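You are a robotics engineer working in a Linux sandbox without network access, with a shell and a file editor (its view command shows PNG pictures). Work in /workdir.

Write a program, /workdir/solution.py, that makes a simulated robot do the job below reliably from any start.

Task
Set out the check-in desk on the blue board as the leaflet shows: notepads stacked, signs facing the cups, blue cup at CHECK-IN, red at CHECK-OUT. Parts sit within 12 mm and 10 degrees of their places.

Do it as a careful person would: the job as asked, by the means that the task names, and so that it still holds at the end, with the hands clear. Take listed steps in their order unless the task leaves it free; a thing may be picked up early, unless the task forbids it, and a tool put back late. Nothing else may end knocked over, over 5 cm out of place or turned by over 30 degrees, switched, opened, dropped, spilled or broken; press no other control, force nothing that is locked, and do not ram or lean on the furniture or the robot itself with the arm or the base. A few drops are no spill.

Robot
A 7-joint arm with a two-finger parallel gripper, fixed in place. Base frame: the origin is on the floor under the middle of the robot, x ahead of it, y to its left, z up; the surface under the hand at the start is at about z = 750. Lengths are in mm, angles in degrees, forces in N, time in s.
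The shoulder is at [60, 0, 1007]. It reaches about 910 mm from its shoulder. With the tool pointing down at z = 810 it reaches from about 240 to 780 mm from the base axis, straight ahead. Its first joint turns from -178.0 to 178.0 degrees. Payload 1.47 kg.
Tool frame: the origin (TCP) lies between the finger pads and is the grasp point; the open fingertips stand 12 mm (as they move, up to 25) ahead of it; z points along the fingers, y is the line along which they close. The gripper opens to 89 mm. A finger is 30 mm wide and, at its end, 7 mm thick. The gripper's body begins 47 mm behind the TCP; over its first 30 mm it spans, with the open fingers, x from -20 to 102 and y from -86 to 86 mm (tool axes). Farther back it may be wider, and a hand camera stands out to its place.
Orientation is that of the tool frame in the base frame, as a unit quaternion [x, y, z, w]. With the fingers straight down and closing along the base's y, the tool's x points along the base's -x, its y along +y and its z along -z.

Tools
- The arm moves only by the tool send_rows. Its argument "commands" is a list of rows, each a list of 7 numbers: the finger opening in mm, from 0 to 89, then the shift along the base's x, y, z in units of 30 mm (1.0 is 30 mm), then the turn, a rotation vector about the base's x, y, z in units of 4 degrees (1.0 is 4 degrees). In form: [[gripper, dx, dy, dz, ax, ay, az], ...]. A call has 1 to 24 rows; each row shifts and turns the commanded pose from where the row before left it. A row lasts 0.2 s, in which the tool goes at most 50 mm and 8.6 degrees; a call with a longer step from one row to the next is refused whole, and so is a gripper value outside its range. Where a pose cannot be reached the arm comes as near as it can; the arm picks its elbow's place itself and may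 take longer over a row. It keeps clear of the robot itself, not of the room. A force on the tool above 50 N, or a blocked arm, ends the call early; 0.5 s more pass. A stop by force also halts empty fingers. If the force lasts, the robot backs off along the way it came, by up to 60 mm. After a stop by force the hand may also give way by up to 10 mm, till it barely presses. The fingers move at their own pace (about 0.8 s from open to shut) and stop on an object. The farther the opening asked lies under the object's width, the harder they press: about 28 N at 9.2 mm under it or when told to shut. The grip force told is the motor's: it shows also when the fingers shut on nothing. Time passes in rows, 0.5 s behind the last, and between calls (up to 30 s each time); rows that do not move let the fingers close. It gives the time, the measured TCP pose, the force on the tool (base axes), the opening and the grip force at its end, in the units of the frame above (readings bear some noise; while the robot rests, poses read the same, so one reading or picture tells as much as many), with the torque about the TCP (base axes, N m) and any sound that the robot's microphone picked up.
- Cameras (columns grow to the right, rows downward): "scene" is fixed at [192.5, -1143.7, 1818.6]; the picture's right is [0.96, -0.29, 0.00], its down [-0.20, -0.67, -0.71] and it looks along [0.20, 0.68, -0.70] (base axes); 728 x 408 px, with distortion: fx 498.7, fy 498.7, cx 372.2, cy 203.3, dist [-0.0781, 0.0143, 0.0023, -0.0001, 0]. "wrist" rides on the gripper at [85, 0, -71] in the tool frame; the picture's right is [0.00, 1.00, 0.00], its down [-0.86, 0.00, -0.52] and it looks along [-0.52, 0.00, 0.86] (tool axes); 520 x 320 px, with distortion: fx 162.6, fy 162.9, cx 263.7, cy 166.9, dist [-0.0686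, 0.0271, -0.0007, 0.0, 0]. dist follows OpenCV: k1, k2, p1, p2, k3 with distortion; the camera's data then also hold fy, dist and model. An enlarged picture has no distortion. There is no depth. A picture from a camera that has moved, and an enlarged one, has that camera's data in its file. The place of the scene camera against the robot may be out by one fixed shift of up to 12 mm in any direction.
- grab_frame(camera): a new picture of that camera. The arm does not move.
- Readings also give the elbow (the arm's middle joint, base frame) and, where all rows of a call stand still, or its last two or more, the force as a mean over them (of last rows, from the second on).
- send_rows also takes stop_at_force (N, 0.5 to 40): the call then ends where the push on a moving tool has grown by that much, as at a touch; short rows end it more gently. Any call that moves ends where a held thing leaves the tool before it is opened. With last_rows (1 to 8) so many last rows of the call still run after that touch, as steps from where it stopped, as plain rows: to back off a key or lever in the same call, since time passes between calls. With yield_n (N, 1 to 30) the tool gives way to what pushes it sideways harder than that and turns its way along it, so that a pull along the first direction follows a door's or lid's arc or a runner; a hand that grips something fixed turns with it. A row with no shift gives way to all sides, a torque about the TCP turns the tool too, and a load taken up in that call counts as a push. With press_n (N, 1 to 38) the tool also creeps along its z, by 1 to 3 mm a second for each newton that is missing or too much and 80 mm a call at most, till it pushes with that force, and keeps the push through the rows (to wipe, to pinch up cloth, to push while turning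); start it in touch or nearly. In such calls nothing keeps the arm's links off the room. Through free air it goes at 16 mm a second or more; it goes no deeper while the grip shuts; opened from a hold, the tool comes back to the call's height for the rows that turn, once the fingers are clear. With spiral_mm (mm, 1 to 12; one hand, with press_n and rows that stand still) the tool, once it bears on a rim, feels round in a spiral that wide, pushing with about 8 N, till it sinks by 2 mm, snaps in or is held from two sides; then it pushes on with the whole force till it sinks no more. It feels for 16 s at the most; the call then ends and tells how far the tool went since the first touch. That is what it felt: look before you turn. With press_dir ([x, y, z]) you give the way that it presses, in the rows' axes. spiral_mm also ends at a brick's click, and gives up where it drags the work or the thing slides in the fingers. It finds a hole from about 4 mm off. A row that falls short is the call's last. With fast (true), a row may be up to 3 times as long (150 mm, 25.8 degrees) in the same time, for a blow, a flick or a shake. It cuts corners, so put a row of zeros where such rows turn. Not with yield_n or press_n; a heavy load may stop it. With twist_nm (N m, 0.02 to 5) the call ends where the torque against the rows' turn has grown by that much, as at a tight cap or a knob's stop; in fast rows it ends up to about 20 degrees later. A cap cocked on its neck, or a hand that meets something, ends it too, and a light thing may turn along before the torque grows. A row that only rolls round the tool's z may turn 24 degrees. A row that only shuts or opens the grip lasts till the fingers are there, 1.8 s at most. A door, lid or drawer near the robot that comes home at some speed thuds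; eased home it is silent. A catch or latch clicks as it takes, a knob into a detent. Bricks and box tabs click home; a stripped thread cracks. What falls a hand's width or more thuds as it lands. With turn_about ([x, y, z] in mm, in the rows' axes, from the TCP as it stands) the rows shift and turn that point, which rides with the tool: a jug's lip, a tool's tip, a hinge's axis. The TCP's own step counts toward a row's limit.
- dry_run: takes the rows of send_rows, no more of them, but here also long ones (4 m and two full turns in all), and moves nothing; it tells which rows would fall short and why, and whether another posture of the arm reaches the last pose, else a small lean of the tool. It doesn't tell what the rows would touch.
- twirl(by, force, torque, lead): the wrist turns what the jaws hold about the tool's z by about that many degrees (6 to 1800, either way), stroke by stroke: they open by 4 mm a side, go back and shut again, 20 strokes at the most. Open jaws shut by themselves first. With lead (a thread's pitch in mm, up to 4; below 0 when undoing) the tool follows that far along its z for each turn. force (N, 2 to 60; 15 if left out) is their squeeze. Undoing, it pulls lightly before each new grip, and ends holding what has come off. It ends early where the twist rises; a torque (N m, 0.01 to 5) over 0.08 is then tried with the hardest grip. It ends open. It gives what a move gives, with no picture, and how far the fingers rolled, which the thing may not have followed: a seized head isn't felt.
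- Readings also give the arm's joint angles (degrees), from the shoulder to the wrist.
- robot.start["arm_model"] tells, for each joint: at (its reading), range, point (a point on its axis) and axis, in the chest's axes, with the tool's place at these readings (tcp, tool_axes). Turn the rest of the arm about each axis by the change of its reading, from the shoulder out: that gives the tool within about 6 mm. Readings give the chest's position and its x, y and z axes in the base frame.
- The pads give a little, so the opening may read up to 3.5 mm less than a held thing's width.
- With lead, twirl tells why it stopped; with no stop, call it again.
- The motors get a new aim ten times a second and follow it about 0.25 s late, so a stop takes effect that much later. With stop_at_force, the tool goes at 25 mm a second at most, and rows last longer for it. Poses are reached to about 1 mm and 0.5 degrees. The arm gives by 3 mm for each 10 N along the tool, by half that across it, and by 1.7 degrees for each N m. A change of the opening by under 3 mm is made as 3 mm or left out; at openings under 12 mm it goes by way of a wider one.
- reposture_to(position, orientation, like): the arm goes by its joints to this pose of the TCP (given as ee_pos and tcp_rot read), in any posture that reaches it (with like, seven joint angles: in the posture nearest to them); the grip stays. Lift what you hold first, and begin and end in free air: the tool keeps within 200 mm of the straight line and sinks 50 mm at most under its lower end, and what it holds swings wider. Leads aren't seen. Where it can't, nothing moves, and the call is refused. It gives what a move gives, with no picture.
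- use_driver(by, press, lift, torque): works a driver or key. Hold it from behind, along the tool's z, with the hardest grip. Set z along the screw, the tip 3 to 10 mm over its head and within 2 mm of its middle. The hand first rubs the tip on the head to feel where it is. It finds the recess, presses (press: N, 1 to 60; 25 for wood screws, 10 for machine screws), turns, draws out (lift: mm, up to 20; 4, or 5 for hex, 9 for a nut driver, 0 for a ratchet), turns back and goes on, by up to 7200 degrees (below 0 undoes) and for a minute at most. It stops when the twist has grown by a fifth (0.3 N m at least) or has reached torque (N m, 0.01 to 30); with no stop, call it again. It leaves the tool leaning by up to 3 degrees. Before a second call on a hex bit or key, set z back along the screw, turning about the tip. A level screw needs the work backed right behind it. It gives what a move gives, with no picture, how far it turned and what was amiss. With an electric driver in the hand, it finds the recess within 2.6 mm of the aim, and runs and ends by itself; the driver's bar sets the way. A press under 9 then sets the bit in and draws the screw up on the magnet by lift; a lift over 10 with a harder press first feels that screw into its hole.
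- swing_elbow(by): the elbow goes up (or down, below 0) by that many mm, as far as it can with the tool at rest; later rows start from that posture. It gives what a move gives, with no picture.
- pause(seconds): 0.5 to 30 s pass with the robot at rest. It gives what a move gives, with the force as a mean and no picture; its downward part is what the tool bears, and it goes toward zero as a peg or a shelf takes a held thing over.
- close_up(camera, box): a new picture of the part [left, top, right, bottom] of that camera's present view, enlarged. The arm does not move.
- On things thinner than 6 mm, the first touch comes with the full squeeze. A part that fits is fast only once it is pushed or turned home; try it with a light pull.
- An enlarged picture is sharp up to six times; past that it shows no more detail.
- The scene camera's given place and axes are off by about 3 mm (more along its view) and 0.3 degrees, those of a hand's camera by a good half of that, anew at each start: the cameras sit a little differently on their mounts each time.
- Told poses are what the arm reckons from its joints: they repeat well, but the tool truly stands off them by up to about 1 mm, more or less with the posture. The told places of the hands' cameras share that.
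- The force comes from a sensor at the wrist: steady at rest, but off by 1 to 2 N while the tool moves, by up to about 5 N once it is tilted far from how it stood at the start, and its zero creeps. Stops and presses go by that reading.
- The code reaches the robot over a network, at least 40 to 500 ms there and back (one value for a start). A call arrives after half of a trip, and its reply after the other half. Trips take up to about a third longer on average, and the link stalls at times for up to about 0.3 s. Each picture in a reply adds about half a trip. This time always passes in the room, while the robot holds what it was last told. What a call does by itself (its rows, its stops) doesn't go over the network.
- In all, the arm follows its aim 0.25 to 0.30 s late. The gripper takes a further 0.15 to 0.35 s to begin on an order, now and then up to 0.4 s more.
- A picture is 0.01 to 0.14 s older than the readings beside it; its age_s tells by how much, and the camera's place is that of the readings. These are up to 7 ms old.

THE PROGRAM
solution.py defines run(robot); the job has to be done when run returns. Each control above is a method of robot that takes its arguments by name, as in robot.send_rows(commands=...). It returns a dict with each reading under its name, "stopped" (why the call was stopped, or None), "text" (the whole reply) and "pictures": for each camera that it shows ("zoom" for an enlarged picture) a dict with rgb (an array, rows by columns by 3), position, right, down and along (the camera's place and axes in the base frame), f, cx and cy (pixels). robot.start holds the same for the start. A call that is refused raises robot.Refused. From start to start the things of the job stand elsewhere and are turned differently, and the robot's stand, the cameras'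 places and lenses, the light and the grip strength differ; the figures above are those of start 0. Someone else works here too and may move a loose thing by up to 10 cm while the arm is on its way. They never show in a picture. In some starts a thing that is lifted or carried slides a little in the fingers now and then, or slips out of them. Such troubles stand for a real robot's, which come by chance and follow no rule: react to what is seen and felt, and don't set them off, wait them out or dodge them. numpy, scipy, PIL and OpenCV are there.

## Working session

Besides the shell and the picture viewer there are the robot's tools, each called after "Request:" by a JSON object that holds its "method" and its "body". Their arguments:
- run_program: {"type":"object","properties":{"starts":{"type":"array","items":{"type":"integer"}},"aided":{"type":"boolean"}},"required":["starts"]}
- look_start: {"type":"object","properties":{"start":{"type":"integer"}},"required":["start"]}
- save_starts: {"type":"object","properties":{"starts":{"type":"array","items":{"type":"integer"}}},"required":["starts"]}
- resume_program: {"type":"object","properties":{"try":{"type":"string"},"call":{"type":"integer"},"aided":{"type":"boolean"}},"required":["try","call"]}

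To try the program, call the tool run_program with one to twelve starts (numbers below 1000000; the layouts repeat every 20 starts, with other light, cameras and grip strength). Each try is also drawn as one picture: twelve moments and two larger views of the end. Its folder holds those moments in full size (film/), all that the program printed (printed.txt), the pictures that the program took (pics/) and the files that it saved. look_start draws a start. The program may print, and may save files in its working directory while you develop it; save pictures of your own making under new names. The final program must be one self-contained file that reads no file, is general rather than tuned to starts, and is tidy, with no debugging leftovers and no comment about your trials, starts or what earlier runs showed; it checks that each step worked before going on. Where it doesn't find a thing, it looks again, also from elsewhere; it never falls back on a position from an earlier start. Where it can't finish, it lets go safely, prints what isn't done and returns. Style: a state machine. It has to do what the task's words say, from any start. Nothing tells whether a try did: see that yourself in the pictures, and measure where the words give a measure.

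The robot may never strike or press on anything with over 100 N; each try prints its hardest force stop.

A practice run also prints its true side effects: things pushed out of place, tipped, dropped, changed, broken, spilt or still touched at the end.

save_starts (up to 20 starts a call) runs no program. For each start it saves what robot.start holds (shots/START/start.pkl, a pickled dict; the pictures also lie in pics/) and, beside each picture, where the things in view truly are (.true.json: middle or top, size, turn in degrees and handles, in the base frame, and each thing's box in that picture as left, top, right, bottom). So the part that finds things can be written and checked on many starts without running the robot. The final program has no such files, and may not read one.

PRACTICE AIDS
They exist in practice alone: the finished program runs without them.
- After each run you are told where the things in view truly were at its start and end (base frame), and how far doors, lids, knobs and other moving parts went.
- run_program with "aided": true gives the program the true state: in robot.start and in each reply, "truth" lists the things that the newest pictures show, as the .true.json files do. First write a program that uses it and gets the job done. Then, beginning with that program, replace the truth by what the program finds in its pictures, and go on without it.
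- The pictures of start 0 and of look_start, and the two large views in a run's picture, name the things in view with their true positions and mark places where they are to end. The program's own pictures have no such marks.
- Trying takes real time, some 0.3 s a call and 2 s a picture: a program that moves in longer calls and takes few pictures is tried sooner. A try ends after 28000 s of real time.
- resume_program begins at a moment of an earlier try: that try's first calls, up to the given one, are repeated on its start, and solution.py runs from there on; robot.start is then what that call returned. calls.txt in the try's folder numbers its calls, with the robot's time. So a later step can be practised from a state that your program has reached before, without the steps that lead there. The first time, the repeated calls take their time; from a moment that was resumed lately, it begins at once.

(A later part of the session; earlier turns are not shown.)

```bash
cd /workdir && cat src/a_core.py src/b_plan.py
```

```text
"""Sets out the check-in desk on the blue board, in the order of the leaflet."""
import itertools
from dataclasses import dataclass, replace
from enum import Enum
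from functools import cache, cached_property

import cv2
import numpy as np
from scipy.spatial import ConvexHull
from scipy.spatial.transform import Rotation

# --------------------------------------------------------------------------
# Frames (4 x 4 matrices; mm and degrees)
# --------------------------------------------------------------------------


def shift(x=0.0, y=0.0, z=0.0):
    T = np.eye(4)
    T[:3, 3] = x, y, z
    return T


def turn(axis, angle):
    T = np.eye(4)
    T[:3, :3] = Rotation.from_euler(axis, angle, degrees=True).as_matrix()
    return T


def flat(x, y, z, yaw):
    return shift(x, y, z) @ turn("z", yaw)


def apply(T, points):
    return np.asarray(points, float) @ T[:3, :3].T + T[:3, 3]


def inverse(T):
    return np.linalg.inv(T)


def wrap(angle):
    return (angle + 180.0) % 360.0 - 180.0


def yaw_of(T):
    return np.degrees(np.arctan2(T[1, 0], T[0, 0]))


def tilt_of(T):
    return np.degrees(np.arccos(np.clip(T[2, 2], -1, 1)))


def difference(A, B):
    """The shift and the rotation vector that lead from frame A to frame B."""
    return B[:3, 3] - A[:3, 3], Rotation.from_matrix(B[:3, :3] @ A[:3, :3].T).as_rotvec(degrees=True)


def blend(A, B, t):
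    move, spin = difference(A, B)
    T = shift(*(A[:3, 3] + t * move))
    T[:3, :3] = Rotation.from_rotvec(t * spin, degrees=True).as_matrix() @ A[:3, :3]
    return T


def line(A, B, step=20.0, swing=5.0):
    """Frames from A (left out) to B, no farther apart than the given step and swing."""
    move, spin = difference(A, B)
    n = max(1, int(np.ceil(max(np.linalg.norm(move) / step, np.linalg.norm(spin) / swing))))
    return [blend(A, B, (i + 1) / n) for i in range(n)]


def leaning(heading, lean, roll=0.0):
    """The tool pointing down, its tip swung towards `heading` by `lean`, the camera on that side."""
    return turn("z", heading) @ turn("y", -lean) @ turn("x", 180) @ turn("z", roll)


# --------------------------------------------------------------------------
# Shapes of the parts, and their places as the leaflet shows them
# --------------------------------------------------------------------------

TABLE = 750.0
BOARD_THICKNESS = 6.0
RAIL_HEIGHT = 24.0
RACK_BACK = 185.5
PAD_DEPTH, PAD_WIDTH, PAD_THICKNESS = 177.0, 210.0, 5.6
PAD_REST, SIGN_REST = 40.0, 20.0
SIGN_DEPTH, SIGN_WIDTH, SIGN_FACE, SIGN_LEAN = 67.0, 206.0, 55.5, 34.0
SIGN_SAG = 2.0   # a sign that hangs by its face lands this much nearer
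HOLDER_FLOOR, NESTING = 4.0, 8.3


def box(x0, x1, y0, y1, z0, z1):
    return "box", np.array([x0 + x1, y0 + y1, z0 + z1]) / 2, np.array([x1 - x0, y1 - y0, z1 - z0]) / 2


def drum(radius, z0, z1):
    return "drum", np.array([0, 0, z0 + z1]) / 2, np.array([radius, radius, (z1 - z0) / 2])


# A part's frame lies in the middle of its foot, with x pointing away from the robot once it is placed.
SOLIDS = {
    "pot": [drum(46, 0, 100)],
    "eraser": [box(-70, 70, -26, 26, 0, 38)],
    "notepad": [box(-89, 89, -105, 105, 0, 6)],
    "sign": [box(-34, 34, -103, 103, 0, 2), box(-34, -14, -103, 103, 0, 28), box(-18, 0, -103, 103, 0, 47)],
    "holder": [drum(30, 0, 31)],
    "cup": [drum(29, 0, 40), drum(34, 40, 80)],
    "gel": [drum(21, 0, 80), drum(13, 80, 104)],
    "notepad rest": [box(-60, 60, 52, 68, -PAD_REST, 0), box(-60, 60, -68, -52, -PAD_REST, 0),
                     box(-22, 22, -52, 52, -PAD_REST, 8 - PAD_REST)],
    "sign rest": [box(-40, 40, -68, 68, -SIGN_REST, 0)],
    "rack": [box(24, RACK_BACK, 52, 68, 0, RAIL_HEIGHT), box(24, RACK_BACK, -68, -52, 0, RAIL_HEIGHT),
             box(RACK_BACK, RACK_BACK + 10, -105, 105, 0, 40)],
    "board": [box(-200, 200, -270, 270, -200, 0)],
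    "table": [box(0, 3000, -2000, 2000, -500, 0)],   # from its near edge on
    "robot": [(shape, middle + offset, half) for offset, (shape, middle, half) in (
        ((60, 0, 0), drum(66, 700, 1067)), ((-105, 178, 0), drum(30, 700, 1600)),
        ((0, 0, 0), box(-140, 160, -125, 235, 600, 742)))],
    "screen": [box(0, 200, -270, 270, -50, 300)],
}
MAST = np.array([(-105, 178, 740), (-105, 178, 1600)])
ROBOT = [("robot", np.eye(4))]
GROUND = ("table", "board")
ROUND = ("pot", "holder", "cup", "gel")
PAD_PLACE = RACK_BACK - PAD_DEPTH / 2
OVERHANG = {"lower notepad": 26, "upper notepad": 42}   # how far short of its place each is set down

# Name, kind and place in the board's frame, in the order of the leaflet's steps.
LEAFLET = [
    ("pen pot", "pot", (115, 200, 0)),
    ("eraser", "eraser", (115, -200, 0)),
    ("lower notepad", "notepad", (PAD_PLACE, 0, RAIL_HEIGHT)),
    ("upper notepad", "notepad", (PAD_PLACE, 0, RAIL_HEIGHT + PAD_THICKNESS)),
    ("CHECK-IN sign", "sign", (-50, 150, 0)),
    ("CHECK-OUT sign", "sign", (-50, -150, 0)),
    ("CHECK-IN holder", "holder", (-140, 150, 0)),
    ("CHECK-OUT holder", "holder", (-140, -150, 0)),
    ("blue cup", "cup", (-140, 150, HOLDER_FLOOR)),
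    ("red cup", "cup", (-140, -150, HOLDER_FLOOR)),
    ("hand gel", "gel", (-140, 0, 0)),
]


def distance(obstacles, points):
    """Distance from each point to the nearest of the obstacles, given as (kind, frame)."""
    nearest = np.full(points.shape[:-1], np.inf)
    for kind, T in obstacles:
        local = (points - T[:3, 3]) @ T[:3, :3]
        for shape, middle, half in SOLIDS[kind]:
            d = np.abs(local - middle)
            if shape == "drum":
                d = np.stack([np.hypot(d[..., 0], d[..., 1]), d[..., 2]], -1) - half[1:]
            else:
                d = d - half
            nearest = np.minimum(nearest, np.linalg.norm(np.maximum(d, 0), axis=-1) + np.minimum(d.max(-1), 0))
    return nearest


def hull_points(kind):
    """Points on the outside of a part, as rows of x, y, z and a radius of zero."""
    points = []
    for shape, middle, half in SOLIDS[kind]:
        if shape == "drum":
            angles = np.radians(np.arange(0, 360, 30))
            unit = [(np.cos(a), np.sin(a), z) for a in angles for z in (-1, 0, 1)] + [(0, 0, -1)]
        else:
            unit = list(itertools.product(*(np.linspace(-1, 1, 2 + int(h / 13)) for h in half)))
        points.append(middle + half * np.array(unit))
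    return np.pad(np.vstack(points), ((0, 0), (0, 1)))


# --------------------------------------------------------------------------
# Model of the hand and the arm
# --------------------------------------------------------------------------

CAMERA_IN_TOOL = np.array([85.0, 0.0, -71.0])
WRIST_IN_TOOL = np.array([0.0, 0.0, -247.0])
FINGER_WIDTH = 30.0


def fingertip(opening):
    """How far the fingertips stand ahead of the TCP."""
    return float(np.interp(opening, [0, 25, 50, 70, 89], [24, 24, 22, 18.5, 12]))


def hand_points(opening):
    """Spheres (x, y, z, radius in the tool frame) that outline the hand."""
    tip, half = fingertip(opening), opening / 2
    knuckle_y = np.interp(opening, [4, 25, 50, 89], [54, 63, 73, 86])
    knuckle_z = np.interp(opening, [4, 25, 50, 89], [-39, -42, -52, -70])
    side = [(x, half + y, tip - z, 0) for x in (-15, 0, 15) for y in (0, 7) for z in (0, 20, 40)]
    side += [(x, half + 14, tip - z, 0) for x in (-8, 8) for z in (9, 28)]
    side += [(0, half + 12, tip - 47, 10), (0, half + 26, tip - 60, 9),
             (0, knuckle_y - 5, knuckle_z - 5, 7), (0, knuckle_y - 9, knuckle_z - 18, 8)]
    side += [(x * hx, y, z, 8) for z, hx in ((-55, 16), (-80, 20), (-110, 25), (-145, 29))
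             for x in (-1, 0, 1) for y in (15, 42)]
    side += [(-55, 17, z, 0) for z in (-82, -120)]
    side = np.array(side, float)
    rest = [(91, 0, -84, 23), (60, 0, -110, 10), (0, 0, -180, 48), (0, 0, -220, 46), (0, 0, -260, 50)]
    return np.vstack([side, side * [1, -1, 1, 1], rest])


def clearance(obstacles, frames, spheres):
    """The least gap between the obstacles and the spheres, for each of the frames that carry them."""
    frames = np.reshape(frames, (-1, 4, 4))
    points = spheres[:, :3] @ frames[:, :3, :3].transpose(0, 2, 1) + frames[:, None, :3, 3]
    return (distance(obstacles, points) - spheres[:, 3]).min(1)


class Kinematics:
    """Forward and inverse kinematics for many postures at once."""

    def __init__(self, start):
        model = start["arm_model"]
        chest = shift(*start["chest position"])
        chest[:3, :3] = np.array(start["chest axes"], float).T
        self.zero = np.array(model["at"], float)
        self.low, self.high = np.array(model["range"], float).T
        self.points = apply(chest, model["point"])
        axes = np.array(model["axis"], float) @ chest[:3, :3].T
        self.axes = axes / np.linalg.norm(axes, axis=1, keepdims=True)
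        self.tool = shift(*apply(chest, model["tcp"]))
        self.tool[:3, :3] = Rotation.from_matrix(chest[:3, :3] @ np.array(model["tool_axes"], float).T).as_matrix()
        self.shoulder = self.points[1]

    def forward(self, q):
        """Tool frames, and a point and the axis of each joint."""
        R, t = np.tile(np.eye(3), (len(q), 1, 1)), np.zeros((len(q), 3))
        points, axes = [], []
        for i in range(7):
            points.append(R @ self.points[i] + t)
            axes.append(R @ self.axes[i])
            R = R @ Rotation.from_rotvec(np.outer(q[:, i] - self.zero[i], self.axes[i]), degrees=True).as_matrix()
            t = points[-1] - R @ self.points[i]
        T = np.tile(np.eye(4), (len(q), 1, 1))
        T[:, :3, :3], T[:, :3, 3] = R, t
        return T @ self.tool, np.stack(points, 1), np.stack(axes, 1)

    def solve(self, goal, q, rounds=40):
        """Postures near q that reach the goal, with the elbow kept up; and by how much they miss it."""
        q = np.array(q, float)
        for i in range(rounds + 1):
            T, points, axes = self.forward(q)
            spin = Rotation.from_matrix(goal[:3, :3] @ T[:, :3, :3].transpose(0, 2, 1)).as_rotvec()
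            error = np.hstack([goal[:3, 3] - T[:, :3, 3], 200 * spin])
            if i == rounds:
                return q, np.linalg.norm(error, axis=1)
            J = np.concatenate([np.cross(axes, T[:, None, :3, 3] - points), 200 * axes], 2).transpose(0, 2, 1)
            J_inv = J.transpose(0, 2, 1) @ np.linalg.inv(J @ J.transpose(0, 2, 1) + 50 * np.eye(6))
            wish = 0.3 * (np.clip(self.low + 20 - q, 0, None) - np.clip(q - self.high + 20, 0, None))
            wish[:, 2] -= 0.15 * q[:, 2]
            wish = wish[..., None] * (i < rounds - 2)
            step = (np.degrees(J_inv @ error[..., None]) + wish - J_inv @ J @ wish)[..., 0]
            step *= 20 / np.maximum(np.abs(step).max(1, keepdims=True), 20)
            q = np.clip(q + step, self.low + 2, self.high - 2)

    def bearing(self, point):
        return np.degrees(np.arctan2(point[1] - self.shoulder[1], point[0] - self.shoulder[0]))

    def postures(self, goal):
        """The distinct elbow-up postures that reach the goal."""
        heading = self.bearing(apply(goal, WRIST_IN_TOOL))
        seeds = [(heading, 10, 0, 110, q5, q6, q7)
                 for q5, q6 in ((0, 60), (0, -40), (90, 70), (-90, 70), (70, -60), (-70, -60)) for q7 in (-100, 0, 100)]
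        q, miss = self.solve(goal, seeds)
        found = []
        for posture in q[(miss < 1) & (np.abs(q[:, 2]) < 60)]:
            if all(np.abs(posture - other).max() > 25 for other in found):
                found.append(posture)
        return np.reshape(found, (-1, 7))

    def follow(self, frames, q):
        """Postures along a path (step, posture, joint) from each first posture, and the strain of each."""
        track, strain = [], np.zeros(len(q))
        for T in frames:
            reached, miss = self.solve(T, q, 5)
            margin = np.minimum(reached - self.low, self.high - reached)
            strain = np.maximum(strain, 10 * miss + np.clip(np.abs(reached - q).max(1) - 12, 0, None)
                                + np.clip([25, 20, 25, 8, 25, 15, 30] - margin, 0, None).sum(1)
                                + 0.5 * np.abs(reached[:, 3] - reached[:, 3].clip(45, 164)))
            q = reached
            track.append(q)
        return np.array(track), strain

    def forearm_clearance(self, obstacles, q):
        _, points, axes = self.forward(q)
        spheres = [points[:, 4] - axes[:, 4] * back for back in (0, 70, 140, 210)]
        return (distance(obstacles, np.stack(spheres, 1)) - [60, 48, 48, 52]).min(1)

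    def elbow_clearance(self, q):
        return (distance(ROBOT, self.forward(q)[1][:, 2:4]) - [30, 58]).min(1)


# --------------------------------------------------------------------------
# Moving the arm
# --------------------------------------------------------------------------


class Trouble(Exception):
    """A step did not go as planned."""


class Arm:
    def __init__(self, robot):
        self.robot = robot
        self.model = Kinematics(robot.start)
        self.reading = robot.start
        self.opening = float(robot.start["width"])

    @property
    def pose(self):
        T = shift(*self.reading["ee_pos"])
        T[:3, :3] = Rotation.from_quat(self.reading["tcp_rot"]).as_matrix()
        return T

    @property
    def joints(self):
        return np.array(self.reading["joint angles"], float)

    @property
    def width(self):
        return self.reading["width"]

    @property
    def force(self):
        return np.array(self.reading["contact_force"], float)

    def rows(self, frames):
        rows, last = [], self.pose
        for goal in frames:
            for T in line(last, goal, 45, 8):
                move, spin = difference(last, T)
                rows.append([self.opening, *(move / 30).tolist(), *(spin / 4).tolist()])
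                last = T
        return rows

    def follow(self, frames, **guard):
        """Runs through the frames, one a row. Tells why it was stopped, or None."""
        rows = self.rows(frames) + [[self.opening] + [0.0] * 6]
        for i in range(0, len(rows), 24):
            self.reading = self.robot.send_rows(commands=rows[i:i + 24], **guard)
            if self.reading["stopped"]:
                DBG("stopped:", self.reading["stopped"], self.reading["ee_pos"], self.force)
                return self.reading["stopped"]
        DBG("  at", np.round(frames[-1][:3, 3], 1), "err", *np.round(difference(frames[-1], self.pose), 1), "F", self.force, "w", self.width, "q", self.joints.round().astype(int))
        return None

    def move(self, goal, step=25.0, swing=5.0, **guard):
        return self.follow(line(self.pose, goal, step, swing), **guard)

    def misses(self, goal, by=4.0):
        move, spin = difference(self.pose, goal)
        return np.linalg.norm(move) > by or np.linalg.norm(spin) > by / 2

    def grip(self, opening):
        """Asks for an opening, and waits till the fingers stand still."""
        self.opening = float(opening)
        self.reading = self.robot.send_rows(commands=[[self.opening] + [0.0] * 6] * 3)
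        for _ in range(4):
< truncated lines 360-539 >
...   grasp: Grasp
    goal: np.ndarray      # the part's frame when it is set down; a round part may be turned as suits the arm
    posture: np.ndarray   # at the hovering place
    cost: float


@dataclass
class Push:
    way: list             # the tool's frames: hovering, behind the part, and on to the end
    opening: float
    posture: np.ndarray   # at the hovering place
    goal: np.ndarray      # the part's frame at the end


class Planner:
    def __init__(self, model):
        self.model = model

    def arc(self, A, B, bulge, twist):
        """The tool's level way from A to over B, with the wrist going round the robot's column.

        Halfway, the wrist is set aside by `bulge` and the hand is turned about it by `twist`."""
        wrists = [apply(T, WRIST_IN_TOOL)[:2] - self.model.shoulder[:2] for T in (A, B)]
        radius = [np.hypot(*wrist) for wrist in wrists]
        bearing = [np.arctan2(wrist[1], wrist[0]) for wrist in wrists]
        aside = (B - A)[1::-1, 3] * (1, -1) / (np.linalg.norm((B - A)[:2, 3]) + 50)
        span = max(np.linalg.norm((B - A)[:2, 3]), np.hypot((bearing[1] - bearing[0]) * max(radius), radius[1] - radius[0]))
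        n = int(max(np.hypot(span, 2.5 * bulge) / 22, np.linalg.norm(difference(A, B)[1]) / 4 + 0.7 * abs(twist),
                    abs(bearing[1] - bearing[0]) * 15, 3))
        spin, frames = wrap(2 * np.degrees(np.arctan2(*Rotation.from_matrix(B[:3, :3] @ A[:3, :3].T).as_quat()[2:]))), []
        for t in np.linspace(0, 1, n + 1):
            t = 0.5 * t + 0.5 * t * t * (3 - 2 * t)
            T = turn("z", t * spin + twist * np.sin(np.pi * t)) @ blend(A, turn("z", -spin) @ B, t)
            angle, r = np.interp(t, (0, 1), bearing), np.interp(t, (0, 1), radius)
            wrist = self.model.shoulder[:2] + r * np.array([np.cos(angle), np.sin(angle)]) + bulge * np.sin(np.pi * t) * aside
            T[:3, 3] = *(wrist - (T[:3, :3] @ WRIST_IN_TOOL)[:2]), min(A[2, 3], B[2, 3])
            frames.append(T)
        return np.array(frames)

    @staticmethod
    def rises(frames, spheres, obstacles, gap):
        """By how much each frame has to be raised for the spheres to clear the obstacles."""
        rises, raised = np.full(len(frames), 256.0), frames.copy()
        for step in (128, 64, 32, 16, 8, 4):
            raised[:, 2, 3] = frames[:, 2, 3] + rises - step
            rises -= step * (clearance(obstacles, raised, spheres) > gap)
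        return rises

    def carry(self, A, B, spheres, obstacles, bulge=0, twist=0, gap=22.0):
        """A way from A to over B that is no higher than the obstacles call for, or None."""
        frames = self.arc(A, B, bulge, twist)
        rises = self.rises(frames, spheres, obstacles, gap)
        if rises.max() == 256:
            return None
        rises[[0, -1]] = np.maximum(rises[[0, -1]], [A[2, 3], B[2, 3]] - frames[0, 2, 3])
        apart = np.abs(np.arange(len(frames))[:, None] - np.arange(len(frames)))
        frames[:, 2, 3] += (rises - 14 * np.clip(apart - 1, 0, None)).max(1)
        return line(A, frames[0], 15)[:-1] + list(frames)

    def lowest_carry(self, A, q, B, kind, grasp, obstacles, gap):
        """Of the ways that the arm can follow from the posture q, the one that keeps the part lowest and nearest to the board."""
        spheres, board = load_points(kind, grasp), [o for o in obstacles if o[0] == "board"]
        twists = np.sign(B[1, 3] - A[1, 3]) * np.array([0, 25, 45] if kind == "notepad" else [0])
        ways, margin = [], min(25, clearance(ROBOT, [A, B], spheres).min() - 1)
        for twist, bulge in itertools.product(twists, (0, -70, 70, -140, 140, -210, 210)):
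            way = self.carry(A, B, spheres, obstacles, bulge, twist, gap)
            if way is not None and (bulge == twist == 0 or clearance(ROBOT, way, spheres).min() > margin):
                part = (np.array(way) @ inverse(grasp.hold))[:, :3, 3]
                exposure = (part[:, 2] - TABLE + 0.5 * (distance(board, part * (1, 1, 0) + (0, 0, TABLE - 90)) + 60).clip(0)).mean()
                strain = self.strain(way + line(way[-1], B), np.array([q]), obstacles)[0]
                if strain < 100:
                    ways.append((exposure * (0.5 + len(way) / 50) + 2 * strain, way))
        return min(ways, key=lambda way: way[0])[1] if ways else None

    def strain(self, frames, q, obstacles):
        """How hard it is for the arm to follow the frames, from each of the first postures."""
        track, strain = self.model.follow(frames, q)
        forearm, elbow = (gaps.reshape(track.shape[:2]).min(0) for gaps in (
            self.model.forearm_clearance(obstacles + ROBOT, track.reshape(-1, 7)), self.model.elbow_clearance(track.reshape(-1, 7))))
        return (strain + np.clip(25 - forearm, 0, None) + 100 * (forearm < 3) + np.clip(10 - elbow, 0, None) / 4
                + np.abs(track[..., [4, 6]]).max(0).sum(1) / 100)

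    def best_posture(self, frames, obstacles):
        """The first posture from which the arm follows the frames most easily, and its strain."""
        q = self.model.postures(frames[0])
        if not len(q):
            return None, np.inf
        strain = self.strain(frames, q, obstacles)
        return q[strain.argmin()], strain.min()

    def end_cost(self, part, frames, openings, obstacles):
        """For each grasp, how cramped and how awkward the hand is between its two frames at one end of the way."""
        far, near = np.moveaxis(part @ np.array(frames), 1, 0)
        tools = np.stack([far + t * (near - far) for t in (0, 0.4, 0.65, 0.85, 1)], 1)
        wrists = near[:, :3, 3] + near[:, :3, :3] @ WRIST_IN_TOOL - self.model.shoulder
        reach = np.linalg.norm(wrists, axis=1)
        camera_side = (near[:, :2, 0] * wrists[:, :2]).sum(1) / np.linalg.norm(wrists[:, :2], axis=1)
        ground = [o for o in obstacles if o[0] in GROUND]
        things = ROBOT + [o for o in obstacles if o[0] not in GROUND and np.linalg.norm((o[1] - part)[:2, 3]) < 500]
        gap, free = np.zeros(len(tools)), (reach < 725) & (near[:, 2, 2] < 0.1)
        for these, opening in itertools.product((ground, things), set(openings)):
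            some = free & (np.array(openings) == opening)
            gap[some] = clearance(these, tools[some], hand_points(opening)).reshape(-1, tools.shape[1]).min(1)
            free[some] = gap[some] > 1
        return np.clip(20 - gap, 0, None) ** 2 / 20 + np.clip(reach - 640, 0, None) / 10 + 1 - camera_side + 100 * ~free

    def goals(self, part, target):
        """The frames in which the part may end at the target, each with a cost."""
        if part.kind not in ROUND:
            return [(target, 0)]
        if part.fallen:
            return [(target @ turn("z", spin), 0) for spin in range(0, 360, 30)]
        swung = self.model.bearing(target[:3, 3]) - self.model.bearing(part.frame[:3, 3]) + yaw_of(part.frame) - yaw_of(target)
        return [(target @ turn("z", swung + extra), abs(extra) / 60) for extra in (0, -30, 30, -60, 60)]

    def plan(self, desk, part, targets):
        """The grasp and the posture that best suit both ends of the way to one of the targets, or None."""
        source, on_the_way = part.frame, desk.obstacles(desk.moving_with(part))
        grasps = grasps_for(part.name, part.kind, part.fallen)
        if any(tilt_of(target) > 45 for target in targets):
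            grasps = [replace(g, way_out=g.way_in[:1]) for g in grasps]
        first = self.end_cost(source, [g.way_in[:2] for g in grasps], [g.opening for g in grasps], desk.around(part, source))
        first += [g.cost + sum(max(0, 15 - np.linalg.norm(difference(tool, source @ g.hold)[1]) / 3) for tool in part.failures())
                  for g in grasps]
        if part.kind == "notepad":   # a hand that points along the way can take it round the pot
            first += [8 * ((source @ g.hold)[1, 2] * (part.place - source)[1, 3] < 20) for g in grasps]
        grasps, first = [g for g, cost in zip(grasps, first) if cost < 100], first[first < 100]
        options = []
        for target in targets if grasps else ():
            at_target = desk.around(part, target)
            for goal, extra in self.goals(part, target):
                last = self.end_cost(goal, [[g.way_out[0], g.landing] for g in grasps], [g.release for g in grasps], at_target)
                options += [(cost, g, goal) for cost, g in zip(first + last + extra, grasps) if cost < 100]
        best = None
        for count, (cost, g, goal) in enumerate(sorted(options, key=lambda option: option[0])[:150]):
            if best and (cost + 3 > best.cost or count >= 40):
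                break
            way = self.carry(source @ g.way_in[-1], goal @ g.landing, load_points(part.kind, g), on_the_way)
            if way is not None:
                frames = (through([source @ T for T in g.way_in]) + way[:-1]
                          + through([way[-1]] + [goal @ T for T in [g.landing] + g.way_out]))
                posture, strain = self.best_posture(frames, on_the_way)
                if strain < 100 and (best is None or cost + strain < best.cost):
                    best = Plan(g, goal, posture, cost + strain)
        DBG("  plan", len(grasps), len(options), best and (round(float(best.cost), 1), round(best.grasp.cost, 1), best.grasp.opening, np.round(best.grasp.hold[:3, 2], 2).tolist(), np.round(best.grasp.hold[:3, 3]).tolist(), best.posture.round().tolist(), best.goal[:3, 3].round().tolist()))
        return best

    def next_move(self, desk, part):
        """A plan that takes the part to its place. Where that is hard, one that stands or lays it in the open."""
        choices = [(0, [desk.target(part)])] if desk.is_ready_for(part) else []
        if part.fallen or not choices:
            spots = desk.spare_spots(part)
            choices.append((20, spots))
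            if part.fallen and part.kind in ROUND:
                attitudes = [(heading, LYING) for heading in (180, 90, -90, 0)] + [(0, 180)] * int(tilt_of(part.frame) > 135)
                choices += [(25, [spot @ resting(desk.look(part), turn("z", self.model.bearing(spot[:3, 3]) + heading) @ turn("y", tilt))])
                            for heading, tilt in attitudes for spot in spots[:2]]
        best = None
        for extra, targets in choices:
            if best and best.cost < extra + 15:
                break
            plan = self.plan(desk, part, targets)
            if plan and tilt_of(plan.goal) > 45:
                extra += self.onward_cost(desk, part, plan.goal, tilt_of(plan.goal) > 135)
            if plan and (best is None or plan.cost + extra < best.cost):
                best = replace(plan, cost=plan.cost + extra)
        return best

    def onward_cost(self, desk, part, frame, inverted):
        """How hard it would be to take the part from the frame to its place."""
        present, part.frame = part.frame, frame
        plan = None if inverted else self.plan(desk, part, [part.place])
        part.frame = present
        return plan.cost if plan else 100 + 200 * inverted

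    def push(self, desk, pad):
        """The first push of a notepad that there is room for, with a fingertip on either side of its middle."""
        stances = [(opening, side) for side in (0, 12, -12, 24, -24, 36, -36) for opening in (70, 88, 45) if opening / 2 - abs(side) > 5]
        for heading, course in desk.pushes(pad):
            lanes, obstacles = [flat(*T[:2, 3], 0, yaw_of(T) + heading) for T in course], desk.around(pad, course[-1])
            hull, half = apply(inverse(lanes[0]) @ pad.frame, hull_points(pad.kind)[:, :3]), (PAD_WIDTH if heading % 180 else PAD_DEPTH) / 2
            for lean, (opening, side) in itertools.product((0, -15), stances):
                edge = hull[np.abs(hull[:, 1] - side) < opening / 2 + 14]
                start, _, bottom = edge[edge[:, 0] < edge[:, 0].min() + 15].min(0)
                heights = [z + dz for z in (course[-1][2, 3], bottom, desk.board[2, 3]) for dz in (-3, 1.2) if z + dz < bottom + 3]
                for height, gap, roll in itertools.product(heights, (25, 7), (0, 180)):
                    tool = shift(-FINGER_WIDTH / 2, side, height) @ leaning(0, lean, roll) @ shift(0, 0, -fingertip(opening))
                    way = [lanes[0] @ shift(start - gap, 0, up) @ tool for up in (100, 0)] + [lane @ shift(-half) @ tool for lane in lanes[1:]]
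                    if clearance(obstacles + ROBOT, through(way), hand_points(opening)).min() > 0.5:
                        posture, strain = self.best_posture(through(way), obstacles)
                        if strain < 30:
                            DBG("  push", heading, len(course), course[-1][:3, 3].round(), opening, side, round(height, 1), gap, roll, lean, round(strain), way[1][:3, 3].round())
                            return Push(way, opening, posture, course[-1])
        raise Trouble(f"there is no way to push the {pad.name}")

    def swing_is_free(self, q0, q1, spheres, obstacles):
        """Whether the arm stays clear when its joints go evenly from one posture to the other."""
        q = np.linspace(q0, q1, int(np.abs(q1 - q0).max() / 3) + 2)
        tools, steps = self.model.forward(q)[0], np.arange(len(q))
        to_things, to_robot = (np.minimum(clearance(things, tools, spheres), self.model.forearm_clearance(things, q))
                               for things in (obstacles, ROBOT))
        for gaps, margin in ((to_things, 45), (to_robot, 15), (self.model.elbow_clearance(q), 8)):
            needed = np.minimum(margin, np.minimum(gaps[0] - 3 + 1.5 * steps, gaps[-1] - 3 + 1.5 * steps[::-1]))
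            if (gaps < needed).any():
                return False
        return True

    def route(self, start, q0, goal, q1, spheres, obstacles):
        """How far to rise before and to sink after a swing, and the postures that the swing goes through."""
        rises = (0, 50, 100, 160, 220)
        ends = []
        for T, q in ((start, q0), (goal, q1)):
            raised = [(0, q)]
            for rise in rises[1:]:
                (q,), (miss,) = self.model.solve(shift(0, 0, rise) @ T, [q], 12)
                if miss > 2 or self.model.forearm_clearance(ROBOT, q[None])[0] < 5:
                    break
                raised.append((rise, q))
            ends.append(raised)
        pairs = sorted(itertools.product(*ends), key=lambda pair: pair[0][0] + pair[1][0])
        for share in (None, 0.5, 0.0, 1.0):
            for (up, first), (down, last) in pairs:
                postures = [first, last]
                if share is not None:
                    between = first + share * (last - first)
                    bearing = np.clip(self.model.bearing(blend(start, goal, share)[:3, 3]), -70, 70)
                    postures.insert(1, np.array([bearing, -10, 0, 110, between[4] / 2, 60, between[6]]))
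                if all(self.swing_is_free(a, b, spheres, obstacles) for a, b in zip(postures, postures[1:])):
                    return up, postures[1:], down
        return None
```

```bash
cd /workdir && sed -n 355,374p src/a_core.py; sed -n 1,170p src/b_plan.py
```

```text
    def grip(self, opening):
        """Asks for an opening, and waits till the fingers stand still."""
        self.opening = float(opening)
        self.reading = self.robot.send_rows(commands=[[self.opening] + [0.0] * 6] * 3)
        for _ in range(4):
            before = self.width
            self.rest()
            if abs(self.width - before) < 2:
                break
        DBG("  grip", opening, "->", self.width, self.reading["gripper_force"], "F", self.force, self.reading["wrist_torque"], self.reading["ee_pos"])

    def rest(self, seconds=0.5):
        self.reading = self.robot.pause(seconds=seconds)

    def reposture(self, goal, q):
        self.reading = self.robot.reposture_to(
            position=goal[:3, 3].tolist(), orientation=Rotation.from_matrix(goal[:3, :3]).as_quat().tolist(),
            like=np.round(q, 1).tolist())
        DBG("  repo", np.round(goal[:3, 3], 1), "err", *np.round(difference(goal, self.pose), 1), "want", np.round(q).astype(int), "q", self.joints.round().astype(int), self.reading["stopped"])
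        return self.reading["stopped"]


# --------------------------------------------------------------------------
# Grasps and paths
# --------------------------------------------------------------------------


EVERY_WAY = range(0, 360, 15)
LYING = 86   # the tilt of a slightly tapered part on its side


@dataclass
class Grasp:
    """One way to take and set down a part. Frames are the tool's, relative to the part at rest."""
    way_in: list          # the hovering place, the place round the part, and any move before the jaws shut
    hold: np.ndarray      # relative to the part while it is carried
    landing: np.ndarray   # where the part touches down
    way_out: list         # after the jaws have opened
    opening: float        # on the way in
    squeeze: float        # the opening asked while the part is held
    release: float        # on the way out
    width: tuple          # the range that the opening reads while the part is held
    cost: float = 0.0


def plain_grasp(hold, rise, opening, squeeze, width, cost):
    """The hand comes and goes straight over the part; a steep one comes along its fingers, as the part may be lying."""
    above = shift(0, 0, rise) @ hold
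    hover = hold @ shift(0, 0, -rise) if hold[2, 2] > -0.75 else above
    return Grasp([hover, hold], hold, hold, [above], opening, squeeze, opening, width, cost)


def wall_grasps(leans, radius, height, depth, taper, opening, width):
    """Pinches of a round wall, one finger inside, the tips `depth` below the rim."""
    grasps = []
    for heading, side, (lean, roll) in itertools.product(EVERY_WAY, (1, -1), leans):
        hold = (turn("z", heading) @ shift(0, side * radius, height) @ turn("x", -side * taper)
                @ shift(0, 0, -depth / 2) @ leaning(0, lean, roll) @ shift(0, 0, depth / 2 - fingertip(0)))
        grasps.append(plain_grasp(hold, depth + 45, opening, 0, width, lean / 8))
    return grasps


def outer_grasps(leans, height, bite, size, opening, squeeze, rise, headings=EVERY_WAY, along=(0,)):
    """Grips across a part that bear at `height`, with the tips `bite` beyond that."""
    return [plain_grasp(turn("z", heading) @ shift(x, 0, height) @ leaning(0, lean, roll) @ shift(0, 0, bite - fingertip(size)),
                        rise, opening, squeeze, (squeeze - 2, size + 5), lean / 8 + abs(x) / 10)
            for heading, (lean, roll), x in itertools.product(headings, leans, along)]


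def end_grasps():
    """Grips for a lying holder, from its rim to its floor."""
    return [plain_grasp(turn("z", heading) @ shift(14, 0, 15.5) @ turn("y", 90) @ leaning(side, lean) @ shift(0, 0, -fingertip(31)),
                        55, 44, 21, (27, 36), 8 + lean / 8)
            for heading, side, lean in itertools.product(EVERY_WAY, (90, -90), (0, 20))]


def dearer(grasps, cost):
    return [replace(grasp, cost=grasp.cost + cost) for grasp in grasps]


def with_narrow(grasps, opening):
    """The grasps, and each once more for a cramped spot, with the jaws only just wide enough."""
    return grasps + dearer([replace(grasp, opening=opening) for grasp in grasps], 10)


def tipping_grasps():
    """Grips for an eraser on its side. It is set on an edge, tilted so far that it drops onto its felt."""
    grasps = []
    for side, heading, lean in itertools.product((1, -1), (0, 180), (0, 15, 30)):
        hold = shift(0, side * 19, 19) @ turn("x", -side * 90) @ leaning(heading, lean) @ shift(0, 0, 8 - fingertip(38))
        landing = shift(0, -side * 26) @ turn("x", side * 40) @ shift(0, side * 26) @ hold
        grasps.append(Grasp([hold @ shift(0, 0, -60), hold], hold, landing, [landing @ shift(0, 0, -50)],
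                            58, 26, 48, (28, 43), 10 + lean / 8))
    return grasps


def sign_grasps():
    """Pinches of the sign's face; the card is never squeezed edge to edge.

    Where the arm cannot reach along the face's slope, the closing jaws tip the sign onto its front edge."""
    grasps = []
    for tip, along, slant, side in itertools.product((0, 17, 34), range(-75, 76, 25), (0, 15, 30, 45, 55), (1, -1)):
        on_face = shift(0, along, SIGN_FACE - 12) @ leaning(90 * side, slant) @ shift(0, 0, 8 - fingertip(0))
        face, tipped = (shift(-SIGN_DEPTH / 2) @ turn("y", SIGN_LEAN - t) for t in (0, tip))
        hold, entry = face @ on_face, tipped @ on_face
        landing = shift(SIGN_SAG) @ hold
        opening = 22 + 1.8 * SIGN_FACE * np.sin(np.radians(tip))
        grasps.append(Grasp([shift(*tipped[:3, 2] * 65) @ entry, entry], hold, landing, [shift(*face[:3, 2] * 65) @ landing],
                            opening, 0, 20, (0.25, 4), abs(along) / 20 + slant / 15 + tip / 6))
    return grasps


def notepad_grasps(overhang):
    """Pinches of the notepad's near edge, which is set down `overhang` short of its place.

    The hand is too deep to lie level over the desk. It comes in pitched down and lifts the edge on its
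    lower finger till pad and jaws are parallel; it sets the far edge down first and rolls out the same way."""
    grasps = []
    for lift, pitch, skew, roll in itertools.product((12, 19), (12, 20), (0, -15, 15, -28, 28, -38, 38), (90, -90)):
        def jaws(angle, under):
            """The tool, pitched by the angle, with the edge that far under its middle plane."""
            return turn("y", angle) @ shift(0, 0, under) @ leaning(skew, 90, roll) @ shift(0, 0, 32 - fingertip(0))

        def tilted(pivot, angle):
            return shift(pivot - PAD_DEPTH / 2) @ turn("y", angle) @ shift(-pivot)

        edge = shift(-PAD_DEPTH / 2)
        entry = edge @ jaws(25, 12.5)
        lifted = tilted(PAD_DEPTH / 2 + 60, lift) @ jaws(0, PAD_THICKNESS / 2)
        down = shift(-overhang, 0, 6) @ edge @ jaws(34, 16)
        grasps.append(Grasp([shift(-58, 0, 28) @ entry, entry, lifted], edge @ jaws(0, PAD_THICKNESS / 2),
                            shift(-overhang) @ tilted(PAD_DEPTH, pitch) @ jaws(0, PAD_THICKNESS / 2),
                            [down, shift(-14) @ down, shift(-50, 0, 12) @ down], 33, 0, 32, (1.5, 9),
                            (lift - 12) / 2 + (pitch - 12) / 6 + skew ** 2 / 200))
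    return grasps


def grasps_for(name, kind, fallen):
    def leans(*angles):
        return list(itertools.product(angles, (0, 180) if fallen else (0,)))

    steep = leans(45, 60, 75, 90) if fallen else []
    from_below = leans(90, 105, 120, 135, 155) if fallen else []
    if kind == "pot":
        return (wall_grasps(leans(0, 12, 24, 34), 44, 100, 30, 3.5, 26, (0.25, 10))
                + wall_grasps(steep[:2], 44, 100, 22, 3.5, 22, (0.25, 12))
                + dearer(outer_grasps(steep[2:] + from_below, 16, 7, 80, 89, 68, 70), 10))
    if kind == "eraser":
        along = (0, -10, 10, -28, 28, -45, 45)
        cramped = outer_grasps(leans(0, 12, 24), 31, 4, 52, 62, 40, 60, (0, 180), along)
        return (outer_grasps(leans(0, 12, 24), 22, 10, 52, 72, 40, 70, (0, 180), along)
                + dearer(cramped, 12) + with_narrow(tipping_grasps(), 46) * fallen)
    if kind == "notepad":
        return notepad_grasps(OVERHANG[name])
    if kind == "sign":
        return sign_grasps()
    if kind == "holder":
        return (with_narrow(outer_grasps(leans(0, 12, 24, 34) + steep, 22, 9, 60, 76, 50, 60)
                            + outer_grasps(from_below, 9, 7, 57, 72, 46, 60), 67)
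                + dearer(wall_grasps(leans(0, 12, 24, 34) + steep[:2], 29, 31, 18, 4.5, 20, (0.25, 10)), 10) + end_grasps() * fallen)
    if kind == "gel":
        return (with_narrow(outer_grasps(leans(0, 12, 24, 34), 62, 10, 42, 62, 30, 85)
                            + outer_grasps(steep, 58, 6, 42, 62, 30, 70) + outer_grasps(from_below[:8], 25, 6, 42, 62, 30, 70), 49)
                + dearer(outer_grasps(leans(0, 12, 24, 34) + steep, 96, 7, 25, 36, 14, 60), 14))
    if name == "red cup" and not fallen:
        return outer_grasps(leans(0), 78.5, 4.5, 66, 80, 56, 45)
    return (with_narrow(outer_grasps(leans(0, 12, 24), 80, 16, 66, 84, 57, 65), 78)
            + with_narrow(outer_grasps(steep, 58, 8, 63, 84, 56, 70), 74)
            + with_narrow(outer_grasps(from_below, 22, 8, 53, 72, 47, 60), 63))


def load_points(kind, grasp):
    """The hand with the part in it."""
    part = hull_points(kind)
    part[:, :3] = apply(inverse(grasp.hold), part[:, :3])
    return np.vstack([hand_points(grasp.width[1]), part])


def through(frames, step=20.0, swing=5.0):
    return frames[:1] + [T for A, B in zip(frames, frames[1:]) for T in line(A, B, step, swing)]


@dataclass
class Plan:
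    grasp: Grasp
    goal: np.ndarray      # the part's frame when it is set down; a round part may be turned as suits the arm
    posture: np.ndarray   # at the hovering place
    cost: float
```

```bash
cd /workdir && cat src/f_desk.py
```

```text
# --------------------------------------------------------------------------
# What is where on the desk
# --------------------------------------------------------------------------

POSSIBLE, CONVINCING, SURE = 0.2, 0.3, 0.45
RESTS = {"notepad": PAD_REST, "sign": SIGN_REST}
LEVELS = {"notepad": (PAD_REST, 0, RAIL_HEIGHT, RAIL_HEIGHT + PAD_THICKNESS), "sign": (SIGN_REST, 0)}
BEARERS = {"notepad": ("notepad",), "cup": ("holder", "cup")}
TILTS = {"round": [(0, pitch) for pitch in (0, 25, 50, 75, 95, 180)],   # roll and pitch in which fallen parts are looked for
         "eraser": list(itertools.product(range(-90, 91, 30), (-20, 0, 20))) + [(0, pitch) for pitch in (-68, -44, 44, 68)],
         "sign": list(itertools.product(range(-24, 25, 12), range(-66, 45, 22))),
         "notepad": list(itertools.product((-12, 0, 12), repeat=2))}
SLIDES = {"sign": [(0, y) for y in (-50, -25, 25, 50)], "eraser": [(-20, 0), (20, 0)]}   # lengthwise, where edges tell little
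GOES_ON = {"upper notepad": "lower notepad", "blue cup": "CHECK-IN holder", "red cup": "CHECK-OUT holder"}


@dataclass(eq=False)
class Part:
    name: str
    kind: str
    place: np.ndarray          # the frame that the leaflet gives it
    origin: np.ndarray = None  # where it was first found
    frame: np.ndarray = None   # where it was last known to be
    located: bool = False      # whether that is believed to hold now
    taken: bool = False        # whether it has been in the hand
    searches: int = 0
    tries: int = 0
    failed: tuple = ()         # its frame and the tool's in each try that went wrong

    @property
    def fallen(self):
        return self.frame is not None and bool(tilt_of(self.frame) > 3)

    def failures(self):
        """The tool's frames in the tries that failed with the part where it is now."""
        return [tool for frame, tool in self.failed if self.offset(frame)[0] < 15]

    def offset(self, frame):
        """Its distance and its angle from a frame."""
        move, spin = difference(frame, self.frame)
        if self.kind in ROUND:
            return np.linalg.norm(move), tilt_of(inverse(frame) @ self.frame)
        return np.linalg.norm(move), np.linalg.norm(spin)

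    def is_home(self, slack=0.0):
        """Whether it was at its place when last seen, with room to spare for errors of sight."""
        if self.frame is None:
            return False
        x, y, z = (self.frame - self.place)[:3, 3]
        return max(np.hypot(x, y), abs(z)) < 8.5 + slack and self.offset(self.place)[1] < 6.5 + slack


class Desk:
    def __init__(self, board, edge):
        self.board, self.edge = board, edge
        self.parts = [Part(name, kind, board @ shift(*place)) for name, kind, place in LEAFLET]
        self.fixtures = [("table", edge), ("board", board), ("rack", board)]
        self.blue, self.red = self.part("blue cup"), self.part("red cup")
        self.nested = False

    def part(self, name):
        return next((part for part in self.parts if part.name == name), None)

    def moving_with(self, part):
        return [self.blue, self.red] if self.nested and part is self.blue else [part]

    def look(self, part):
        if part.kind == "cup" and self.nested:
            return LOOKS["nested " + part.name]
        return LOOKS[part.name if part.name in LOOKS else part.kind]

    def note(self, part, frame):
        part.frame, part.located = frame, True
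        if part.kind == "cup" and self.nested:
            other, rise = (self.red, NESTING) if part is self.blue else (self.blue, -NESTING)
            other.frame, other.located = frame @ shift(0, 0, rise), True
        if part.origin is None:
            part.origin = frame
        if not part.taken and part.kind in RESTS and frame[2, 3] > TABLE + RESTS[part.kind] - 5:
            rest = part.kind + " rest"
            if not any(kind == rest and np.linalg.norm((T - frame)[:3, 3]) < 10 for kind, T in self.fixtures):
                self.fixtures.append((rest, frame))

    def doubt(self, part):
        for doubted in [self.blue, self.red] if part.kind == "cup" else [part]:
            doubted.located = False

    def target(self, part):
        """Where to set the part down: a cup goes where its holder truly stands."""
        if part.kind == "cup":
            return flat(*self.part(GOES_ON[part.name]).frame[:2, 3], part.place[2, 3], yaw_of(part.place))
        return part.place

    def spare_spots(self, part):
        """A few frames, far from other things, at which a part can be stood up."""
        spots = [other.origin[:3, 3] for other in self.parts if other.origin is not None and other.origin[2, 3] < TABLE + 3]
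        spots += list(apply(self.board, list(itertools.product((-120, -50, 20), range(-200, 201, 100), [0]))))
        things = [o for o in self.obstacles(self.moving_with(part)) if o[0] not in GROUND]
        frames = [flat(*spot, yaw) for spot in spots for yaw in ([0] if part.kind in ROUND else range(0, 360, 45))]
        gaps = clearance(things, frames, hull_points(part.kind))
        return [frames[i] for i in np.argsort(-gaps)[:6 if part.kind in ROUND else 40] if gaps[i] > 20]

    def touches(self, pad, kind, frame):
        """Whether a notepad lies or leans on the rack or on a rest."""
        return (pad.frame[2, 3] > self.board[2, 3] + 6
                and distance([(pad.kind, pad.frame)], apply(frame, hull_points(kind)[:, :3])).min() < 15)

    def is_on_rack(self, part):
        return part.kind == "notepad" and self.touches(part, "rack", self.board)

    def pushes(self, pad):
        """Pushes that help a notepad on: the heading of each in the pad's frame, and the frames that the pad goes through.

        It goes home on the rack, or back up the rest that it leans on. One that lies flat cannot be pinched
        till it juts over the desk's edge; the arm has room for that to the right of its base."""
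        if self.is_on_rack(pad):
            return self.straight_pushes(pad, pad.place @ shift(6), -26)   # the rack's back stops it
        if self.touches(pad, "notepad rest", pad.origin):
            return self.straight_pushes(pad, flat(*pad.origin[:3, 3], yaw_of(pad.frame)), 0, 80)
        berth = flat(self.edge[0, 3] + PAD_DEPTH / 2 - 39, min(pad.frame[1, 3], -185), self.board[2, 3], yaw_of(self.board))
        if abs(yaw_of(inverse(berth) @ pad.frame)) > 18:
            return self.turning_pushes(pad, berth)
        return self.straight_pushes(pad, berth, 100)

    @staticmethod
    def straight_pushes(pad, berth, lane, longest=1000):
        """Sideways, which is free `lane` beyond the berth, and then along the berth's line."""
        x, y, _ = apply(inverse(berth), pad.frame[:3, 3])
        steps = [(-x, 0) if abs(y) < 7 else (0, -y)]
        if abs(y) >= 7 and abs(x - lane) > 10:
            steps.insert(int(x < lane + 45), (lane - x, 0))
        return [(np.degrees(np.arctan2(dy, dx)), [berth @ shift(x, y), berth @ shift(x, y) @ shift(*np.clip((dx, dy), -longest, longest))])
                for dx, dy in steps]

    def turning_pushes(self, pad, berth):
        """Curves along which a notepad that lies askew turns square, or half of the way; the nearest to the berth first."""
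        here, skew = flat(*pad.frame[:2, 3], berth[2, 3], yaw_of(pad.frame)), yaw_of(inverse(berth) @ pad.frame)
        things, curves = [o for o in self.obstacles([pad]) if o[0] not in GROUND], []
        for heading, share in itertools.product((0, 90, 180, 270), (1, 0.5)):
            pivot = turn("z", heading) @ shift(0, -180 * np.sign(skew))
            course = [here @ pivot @ turn("z", -angle) @ inverse(pivot) for angle in np.linspace(0, share * skew, 6)]
            x, y, _ = apply(inverse(berth), course[-1][:3, 3])
            if x > -5 and clearance(things, course[2:], hull_points(pad.kind)).min() > 0:
                curves.append((np.hypot(x, y) - 400 * share, heading, course))
        return [curve[1:] for curve in sorted(curves, key=lambda curve: curve[0])]

    def is_placed(self, part, slack=0.0):
        return part.located and part.is_home(slack) and not (part is self.red and self.nested)

    def has_base(self, part):
        return part.name not in GOES_ON or self.is_placed(self.part(GOES_ON[part.name]), 2)

    def blocker(self, part):
        """A stray part that is in the way at this one's place, or None."""
        hull = apply(part.place, hull_points(part.kind)[:, :3])
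        strays = [other for other in self.parts if other.located and not other.is_home(2) and other not in self.moving_with(part)]
        return next((other for other in strays if distance([(other.kind, other.frame)], hull).min() < 3), None)

    def is_ready_for(self, part):
        return self.has_base(part) and self.blocker(part) is None

    def is_covered(self, part):
        """Whether the part that belongs on this one lay on it when last seen."""
        return any(GOES_ON.get(other.name) == part.name and other.frame is not None and part.frame is not None
                   and np.linalg.norm((other.frame - part.frame)[:3, 3]) < (PAD_DEPTH if part.kind == "notepad" else 15)
                   for other in self.parts)

    def obstacles(self, without=()):
        """The parts, the fixtures, and the room behind them all that is left to the leaflet."""
        back = max([320] + [apply(inverse(self.board), part.origin[:3, 3])[0] + 45 for part in self.parts
                            if part.kind in ROUND and part.origin is not None])
        return (self.fixtures + [("screen", self.board @ shift(back, 0, -BOARD_THICKNESS) @ turn("y", 27))]
                + [(part.kind, part.frame) for part in self.parts if part.frame is not None and part not in without])

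    def around(self, part, frame):
        """The obstacles to the hand while it has the part in this frame; not what bears the part or lies in it."""
        hull = apply(frame, hull_points(part.kind)[:, :3])
        return [o for o in self.obstacles([part]) if o[0] not in BEARERS.get(part.kind, ()) or distance([o], hull).min() > 8]

    def in_front_of(self, part):
        """The pieces of other parts that may hide this one."""
        return [(piece, other.frame) for other in self.parts for piece in self.look(other)
                if other.located and other is not part and other.kind != "pot"
                and not (self.nested and other.kind == part.kind == "cup")]

    def levels(self, kind, point):
        """The heights at which a part of this kind can stand over a point."""
        on_board = (np.abs(apply(inverse(self.board), point)[:2]) < (200, 270)).all()
        in_holder = kind == "cup" and any(part.kind == "holder" and part.located and np.linalg.norm(part.frame[:2, 3] - point[:2]) < 15
                                          for part in self.parts)
        pads = [part.frame[2, 3] + PAD_THICKNESS for part in self.parts if part.kind == "notepad" != kind and part.located
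                and (np.abs(apply(inverse(part.frame), point)[:2]) < (PAD_DEPTH / 2, PAD_WIDTH / 2)).all()]
        ground = max(pads, default=TABLE + BOARD_THICKNESS * on_board + HOLDER_FLOOR * in_holder)
        return ground + np.array(LEVELS.get(kind, [0]))

    def is_vacant(self, part, frame):
        """Whether no other part stands where this one would.

        A cup may stand in a holder, and a sign gives way to what falls on it. A notepad may lie on the other one,
        but flush with it only if it was put there."""
        core = apply(frame, middle_of(self.look(part)))
        for other in self.parts:
            if other is part or not other.located or {other.kind, part.kind} == {"cup", "holder"} or other.kind == "sign" != part.kind:
                continue
            if other.kind == part.kind == "notepad":
                apart = np.linalg.norm((frame - other.frame)[:2, 3])
                if apart < 100 and frame[2, 3] < other.frame[2, 3] + 4 or apart < 8 and not part.is_home():
                    return False
            elif distance([(other.kind, other.frame)], core) < 3:
                return False
        return True

    def sight(self, part, views, frame, reach=12, play=None):
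        tilted = tilt_of(frame) > 3
        swing = reach if play is LOOSE else 7 if tilted or part.kind not in ROUND else 0
        return fit(views, self.look(part), frame, reach, swing, self.in_front_of(part), play or (PROPPED if tilted else SEATED))

    def pin_down(self, part, views, guess):
        """The best sighting near a rough guess, standing level on what is there."""
        rough = self.sight(part, views, guess, play=LEVEL).frame
        levels = self.levels(part.kind, rough[:3, 3])
        best = self.sight(part, views, flat(*rough[:2, 3], levels[np.abs(levels - rough[2, 3]).argmin()], yaw_of(rough)), 8)
        if part.kind == "sign" and best.score > CONVINCING / 3:
            along = [self.sight(part, views, best.frame @ shift(0, y)) for y in (-40, -20, 20, 40)]
            best = max([best] + along, key=lambda sighting: sighting.score)
        return best

    def merit(self, part, sighting):
        """A sighting's score, less for one that is hardly in view or far from where the part was."""
        way = 0 if part.frame is None else np.linalg.norm((sighting.frame - part.frame)[:2, 3])
        return (sighting.score * self.is_vacant(part, sighting.frame)
                * ramp(sighting.coverage, 0.6, 2.0) * np.interp(way, (120, 320), (1, 0.75)))

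    def guesses(self, part, volume, poses, count, near=None):
        places = itertools.islice(volume.places(self.look(part), poses, near), 300)
        return list(itertools.islice((T for T in places if self.is_vacant(part, T)), count))

    def search_standing(self, part, views, volume):
        """Sightings of a part that stands anywhere on the desk."""
        headings = [0] if part.kind in ROUND else range(0, 360, 10)
        poses = [flat(0, 0, TABLE + 2 + level, yaw) for level in LEVELS.get(part.kind, [0])[:2] for yaw in headings]
        found = []
        for guess in self.guesses(part, volume, poses, 25):
            found.append(self.pin_down(part, views, guess))
            if len(found) >= 5 and any(self.merit(part, s) > SURE for s in found):
                break
        return found

    def search_fallen(self, part, views):
        """Sightings of a part that lies in any way, and on anything, near where it was last."""
        look, last, poses = self.look(part), part.frame[:2, 3], []
        headings = yaw_of(part.frame) + np.arange(-48, 49, 12) if part.kind in RESTS else range(0, 360, 15)
        for heading, (roll, pitch) in itertools.product(headings, TILTS.get(part.kind, TILTS["round"])):
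            if pitch % 180 or heading == 0 or part.kind not in ROUND:
                T = resting(look, turn("z", heading) @ turn("x", roll) @ turn("y", pitch))
                poses += [shift(0, 0, TABLE + level) @ T for level in (3, 22, 41)]
        frames = self.guesses(part, ColourVolume(views, last - 220, last + 220), poses, 30, last)
        if part.kind == "sign":   # white on the white desk, it may show by its edges alone
            frames += [flat(*last, TABLE + 2, yaw_of(part.frame)) @ shift(x, y) @ resting(look, turn("y", pitch))
                       for x, y, pitch in itertools.product(range(-72, 73, 18), (-30, 30), (-22, 0))]
        for reach, kept, slides in ((16, 8, []), (12, 3, SLIDES.get(part.kind, [])), (10, 3, []), (6, 1, [])):
            sightings = [self.sight(part, views, T, reach, LOOSE) for T in frames]
            sightings = sorted(sightings, key=lambda s: -self.merit(part, s))[:kept]
            DBG("  fallen", part.name, [(round(s.edges, 2), round(s.colours, 2), round(tilt_of(s.frame))) for s in sightings])
            frames = [s.frame @ shift(*slide) for s in sightings for slide in [(0, 0)] + slides]
        level = [self.pin_down(part, views, flat(*s.frame[:3, 3], yaw_of(s.frame))) for s in sightings if tilt_of(s.frame) < 10]
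        return level + [replace(s, edges=0.9 * s.edges) for s in sightings]

    def locate(self, part, searches, needed):
        """Tries one search after another till one is sure, and notes the best sighting if it scores as needed."""
        found = []
        for search in searches:
            for nested in (True, False) if part is self.blue and not self.red.located else (self.nested and part.kind != "cup",):
                self.nested = nested
                found += [(self.merit(part, s), s, nested) for s in search(part)]
            if any(merit > SURE for merit, _, _ in found):
                break
        merit, best, self.nested = max(found, key=lambda entry: entry[0], default=(0, None, self.nested))
        DBG("  found?", part.name, len(searches), best and (best.frame[:3, 3].round(1), round(yaw_of(best.frame), 1), round(best.edges, 2), round(best.colours, 2), round(best.coverage, 1), round(tilt_of(best.frame)), self.nested))
        if merit > needed:
            self.note(part, best.frame)

    def find(self, views, needed=CONVINCING):
        """Looks for the parts that are not located: where they were, then standing anywhere, then fallen."""
        volume = cache(lambda: ColourVolume(views, *WORK_AREA))
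        searches = [lambda part: [] if part.frame is None else [self.sight(part, views, part.frame)],
                    lambda part: self.search_standing(part, views, volume()),
                    lambda part: [] if part.frame is None else self.search_fallen(part, views)]
        if not (self.red.located and self.blue.located):
            self.doubt(self.blue)
        for count in (1, 3):
            for part in self.parts:
                if not part.located:
                    self.locate(part, searches[:count], needed if count > 1 else CONVINCING if part.is_home() else SURE)
```

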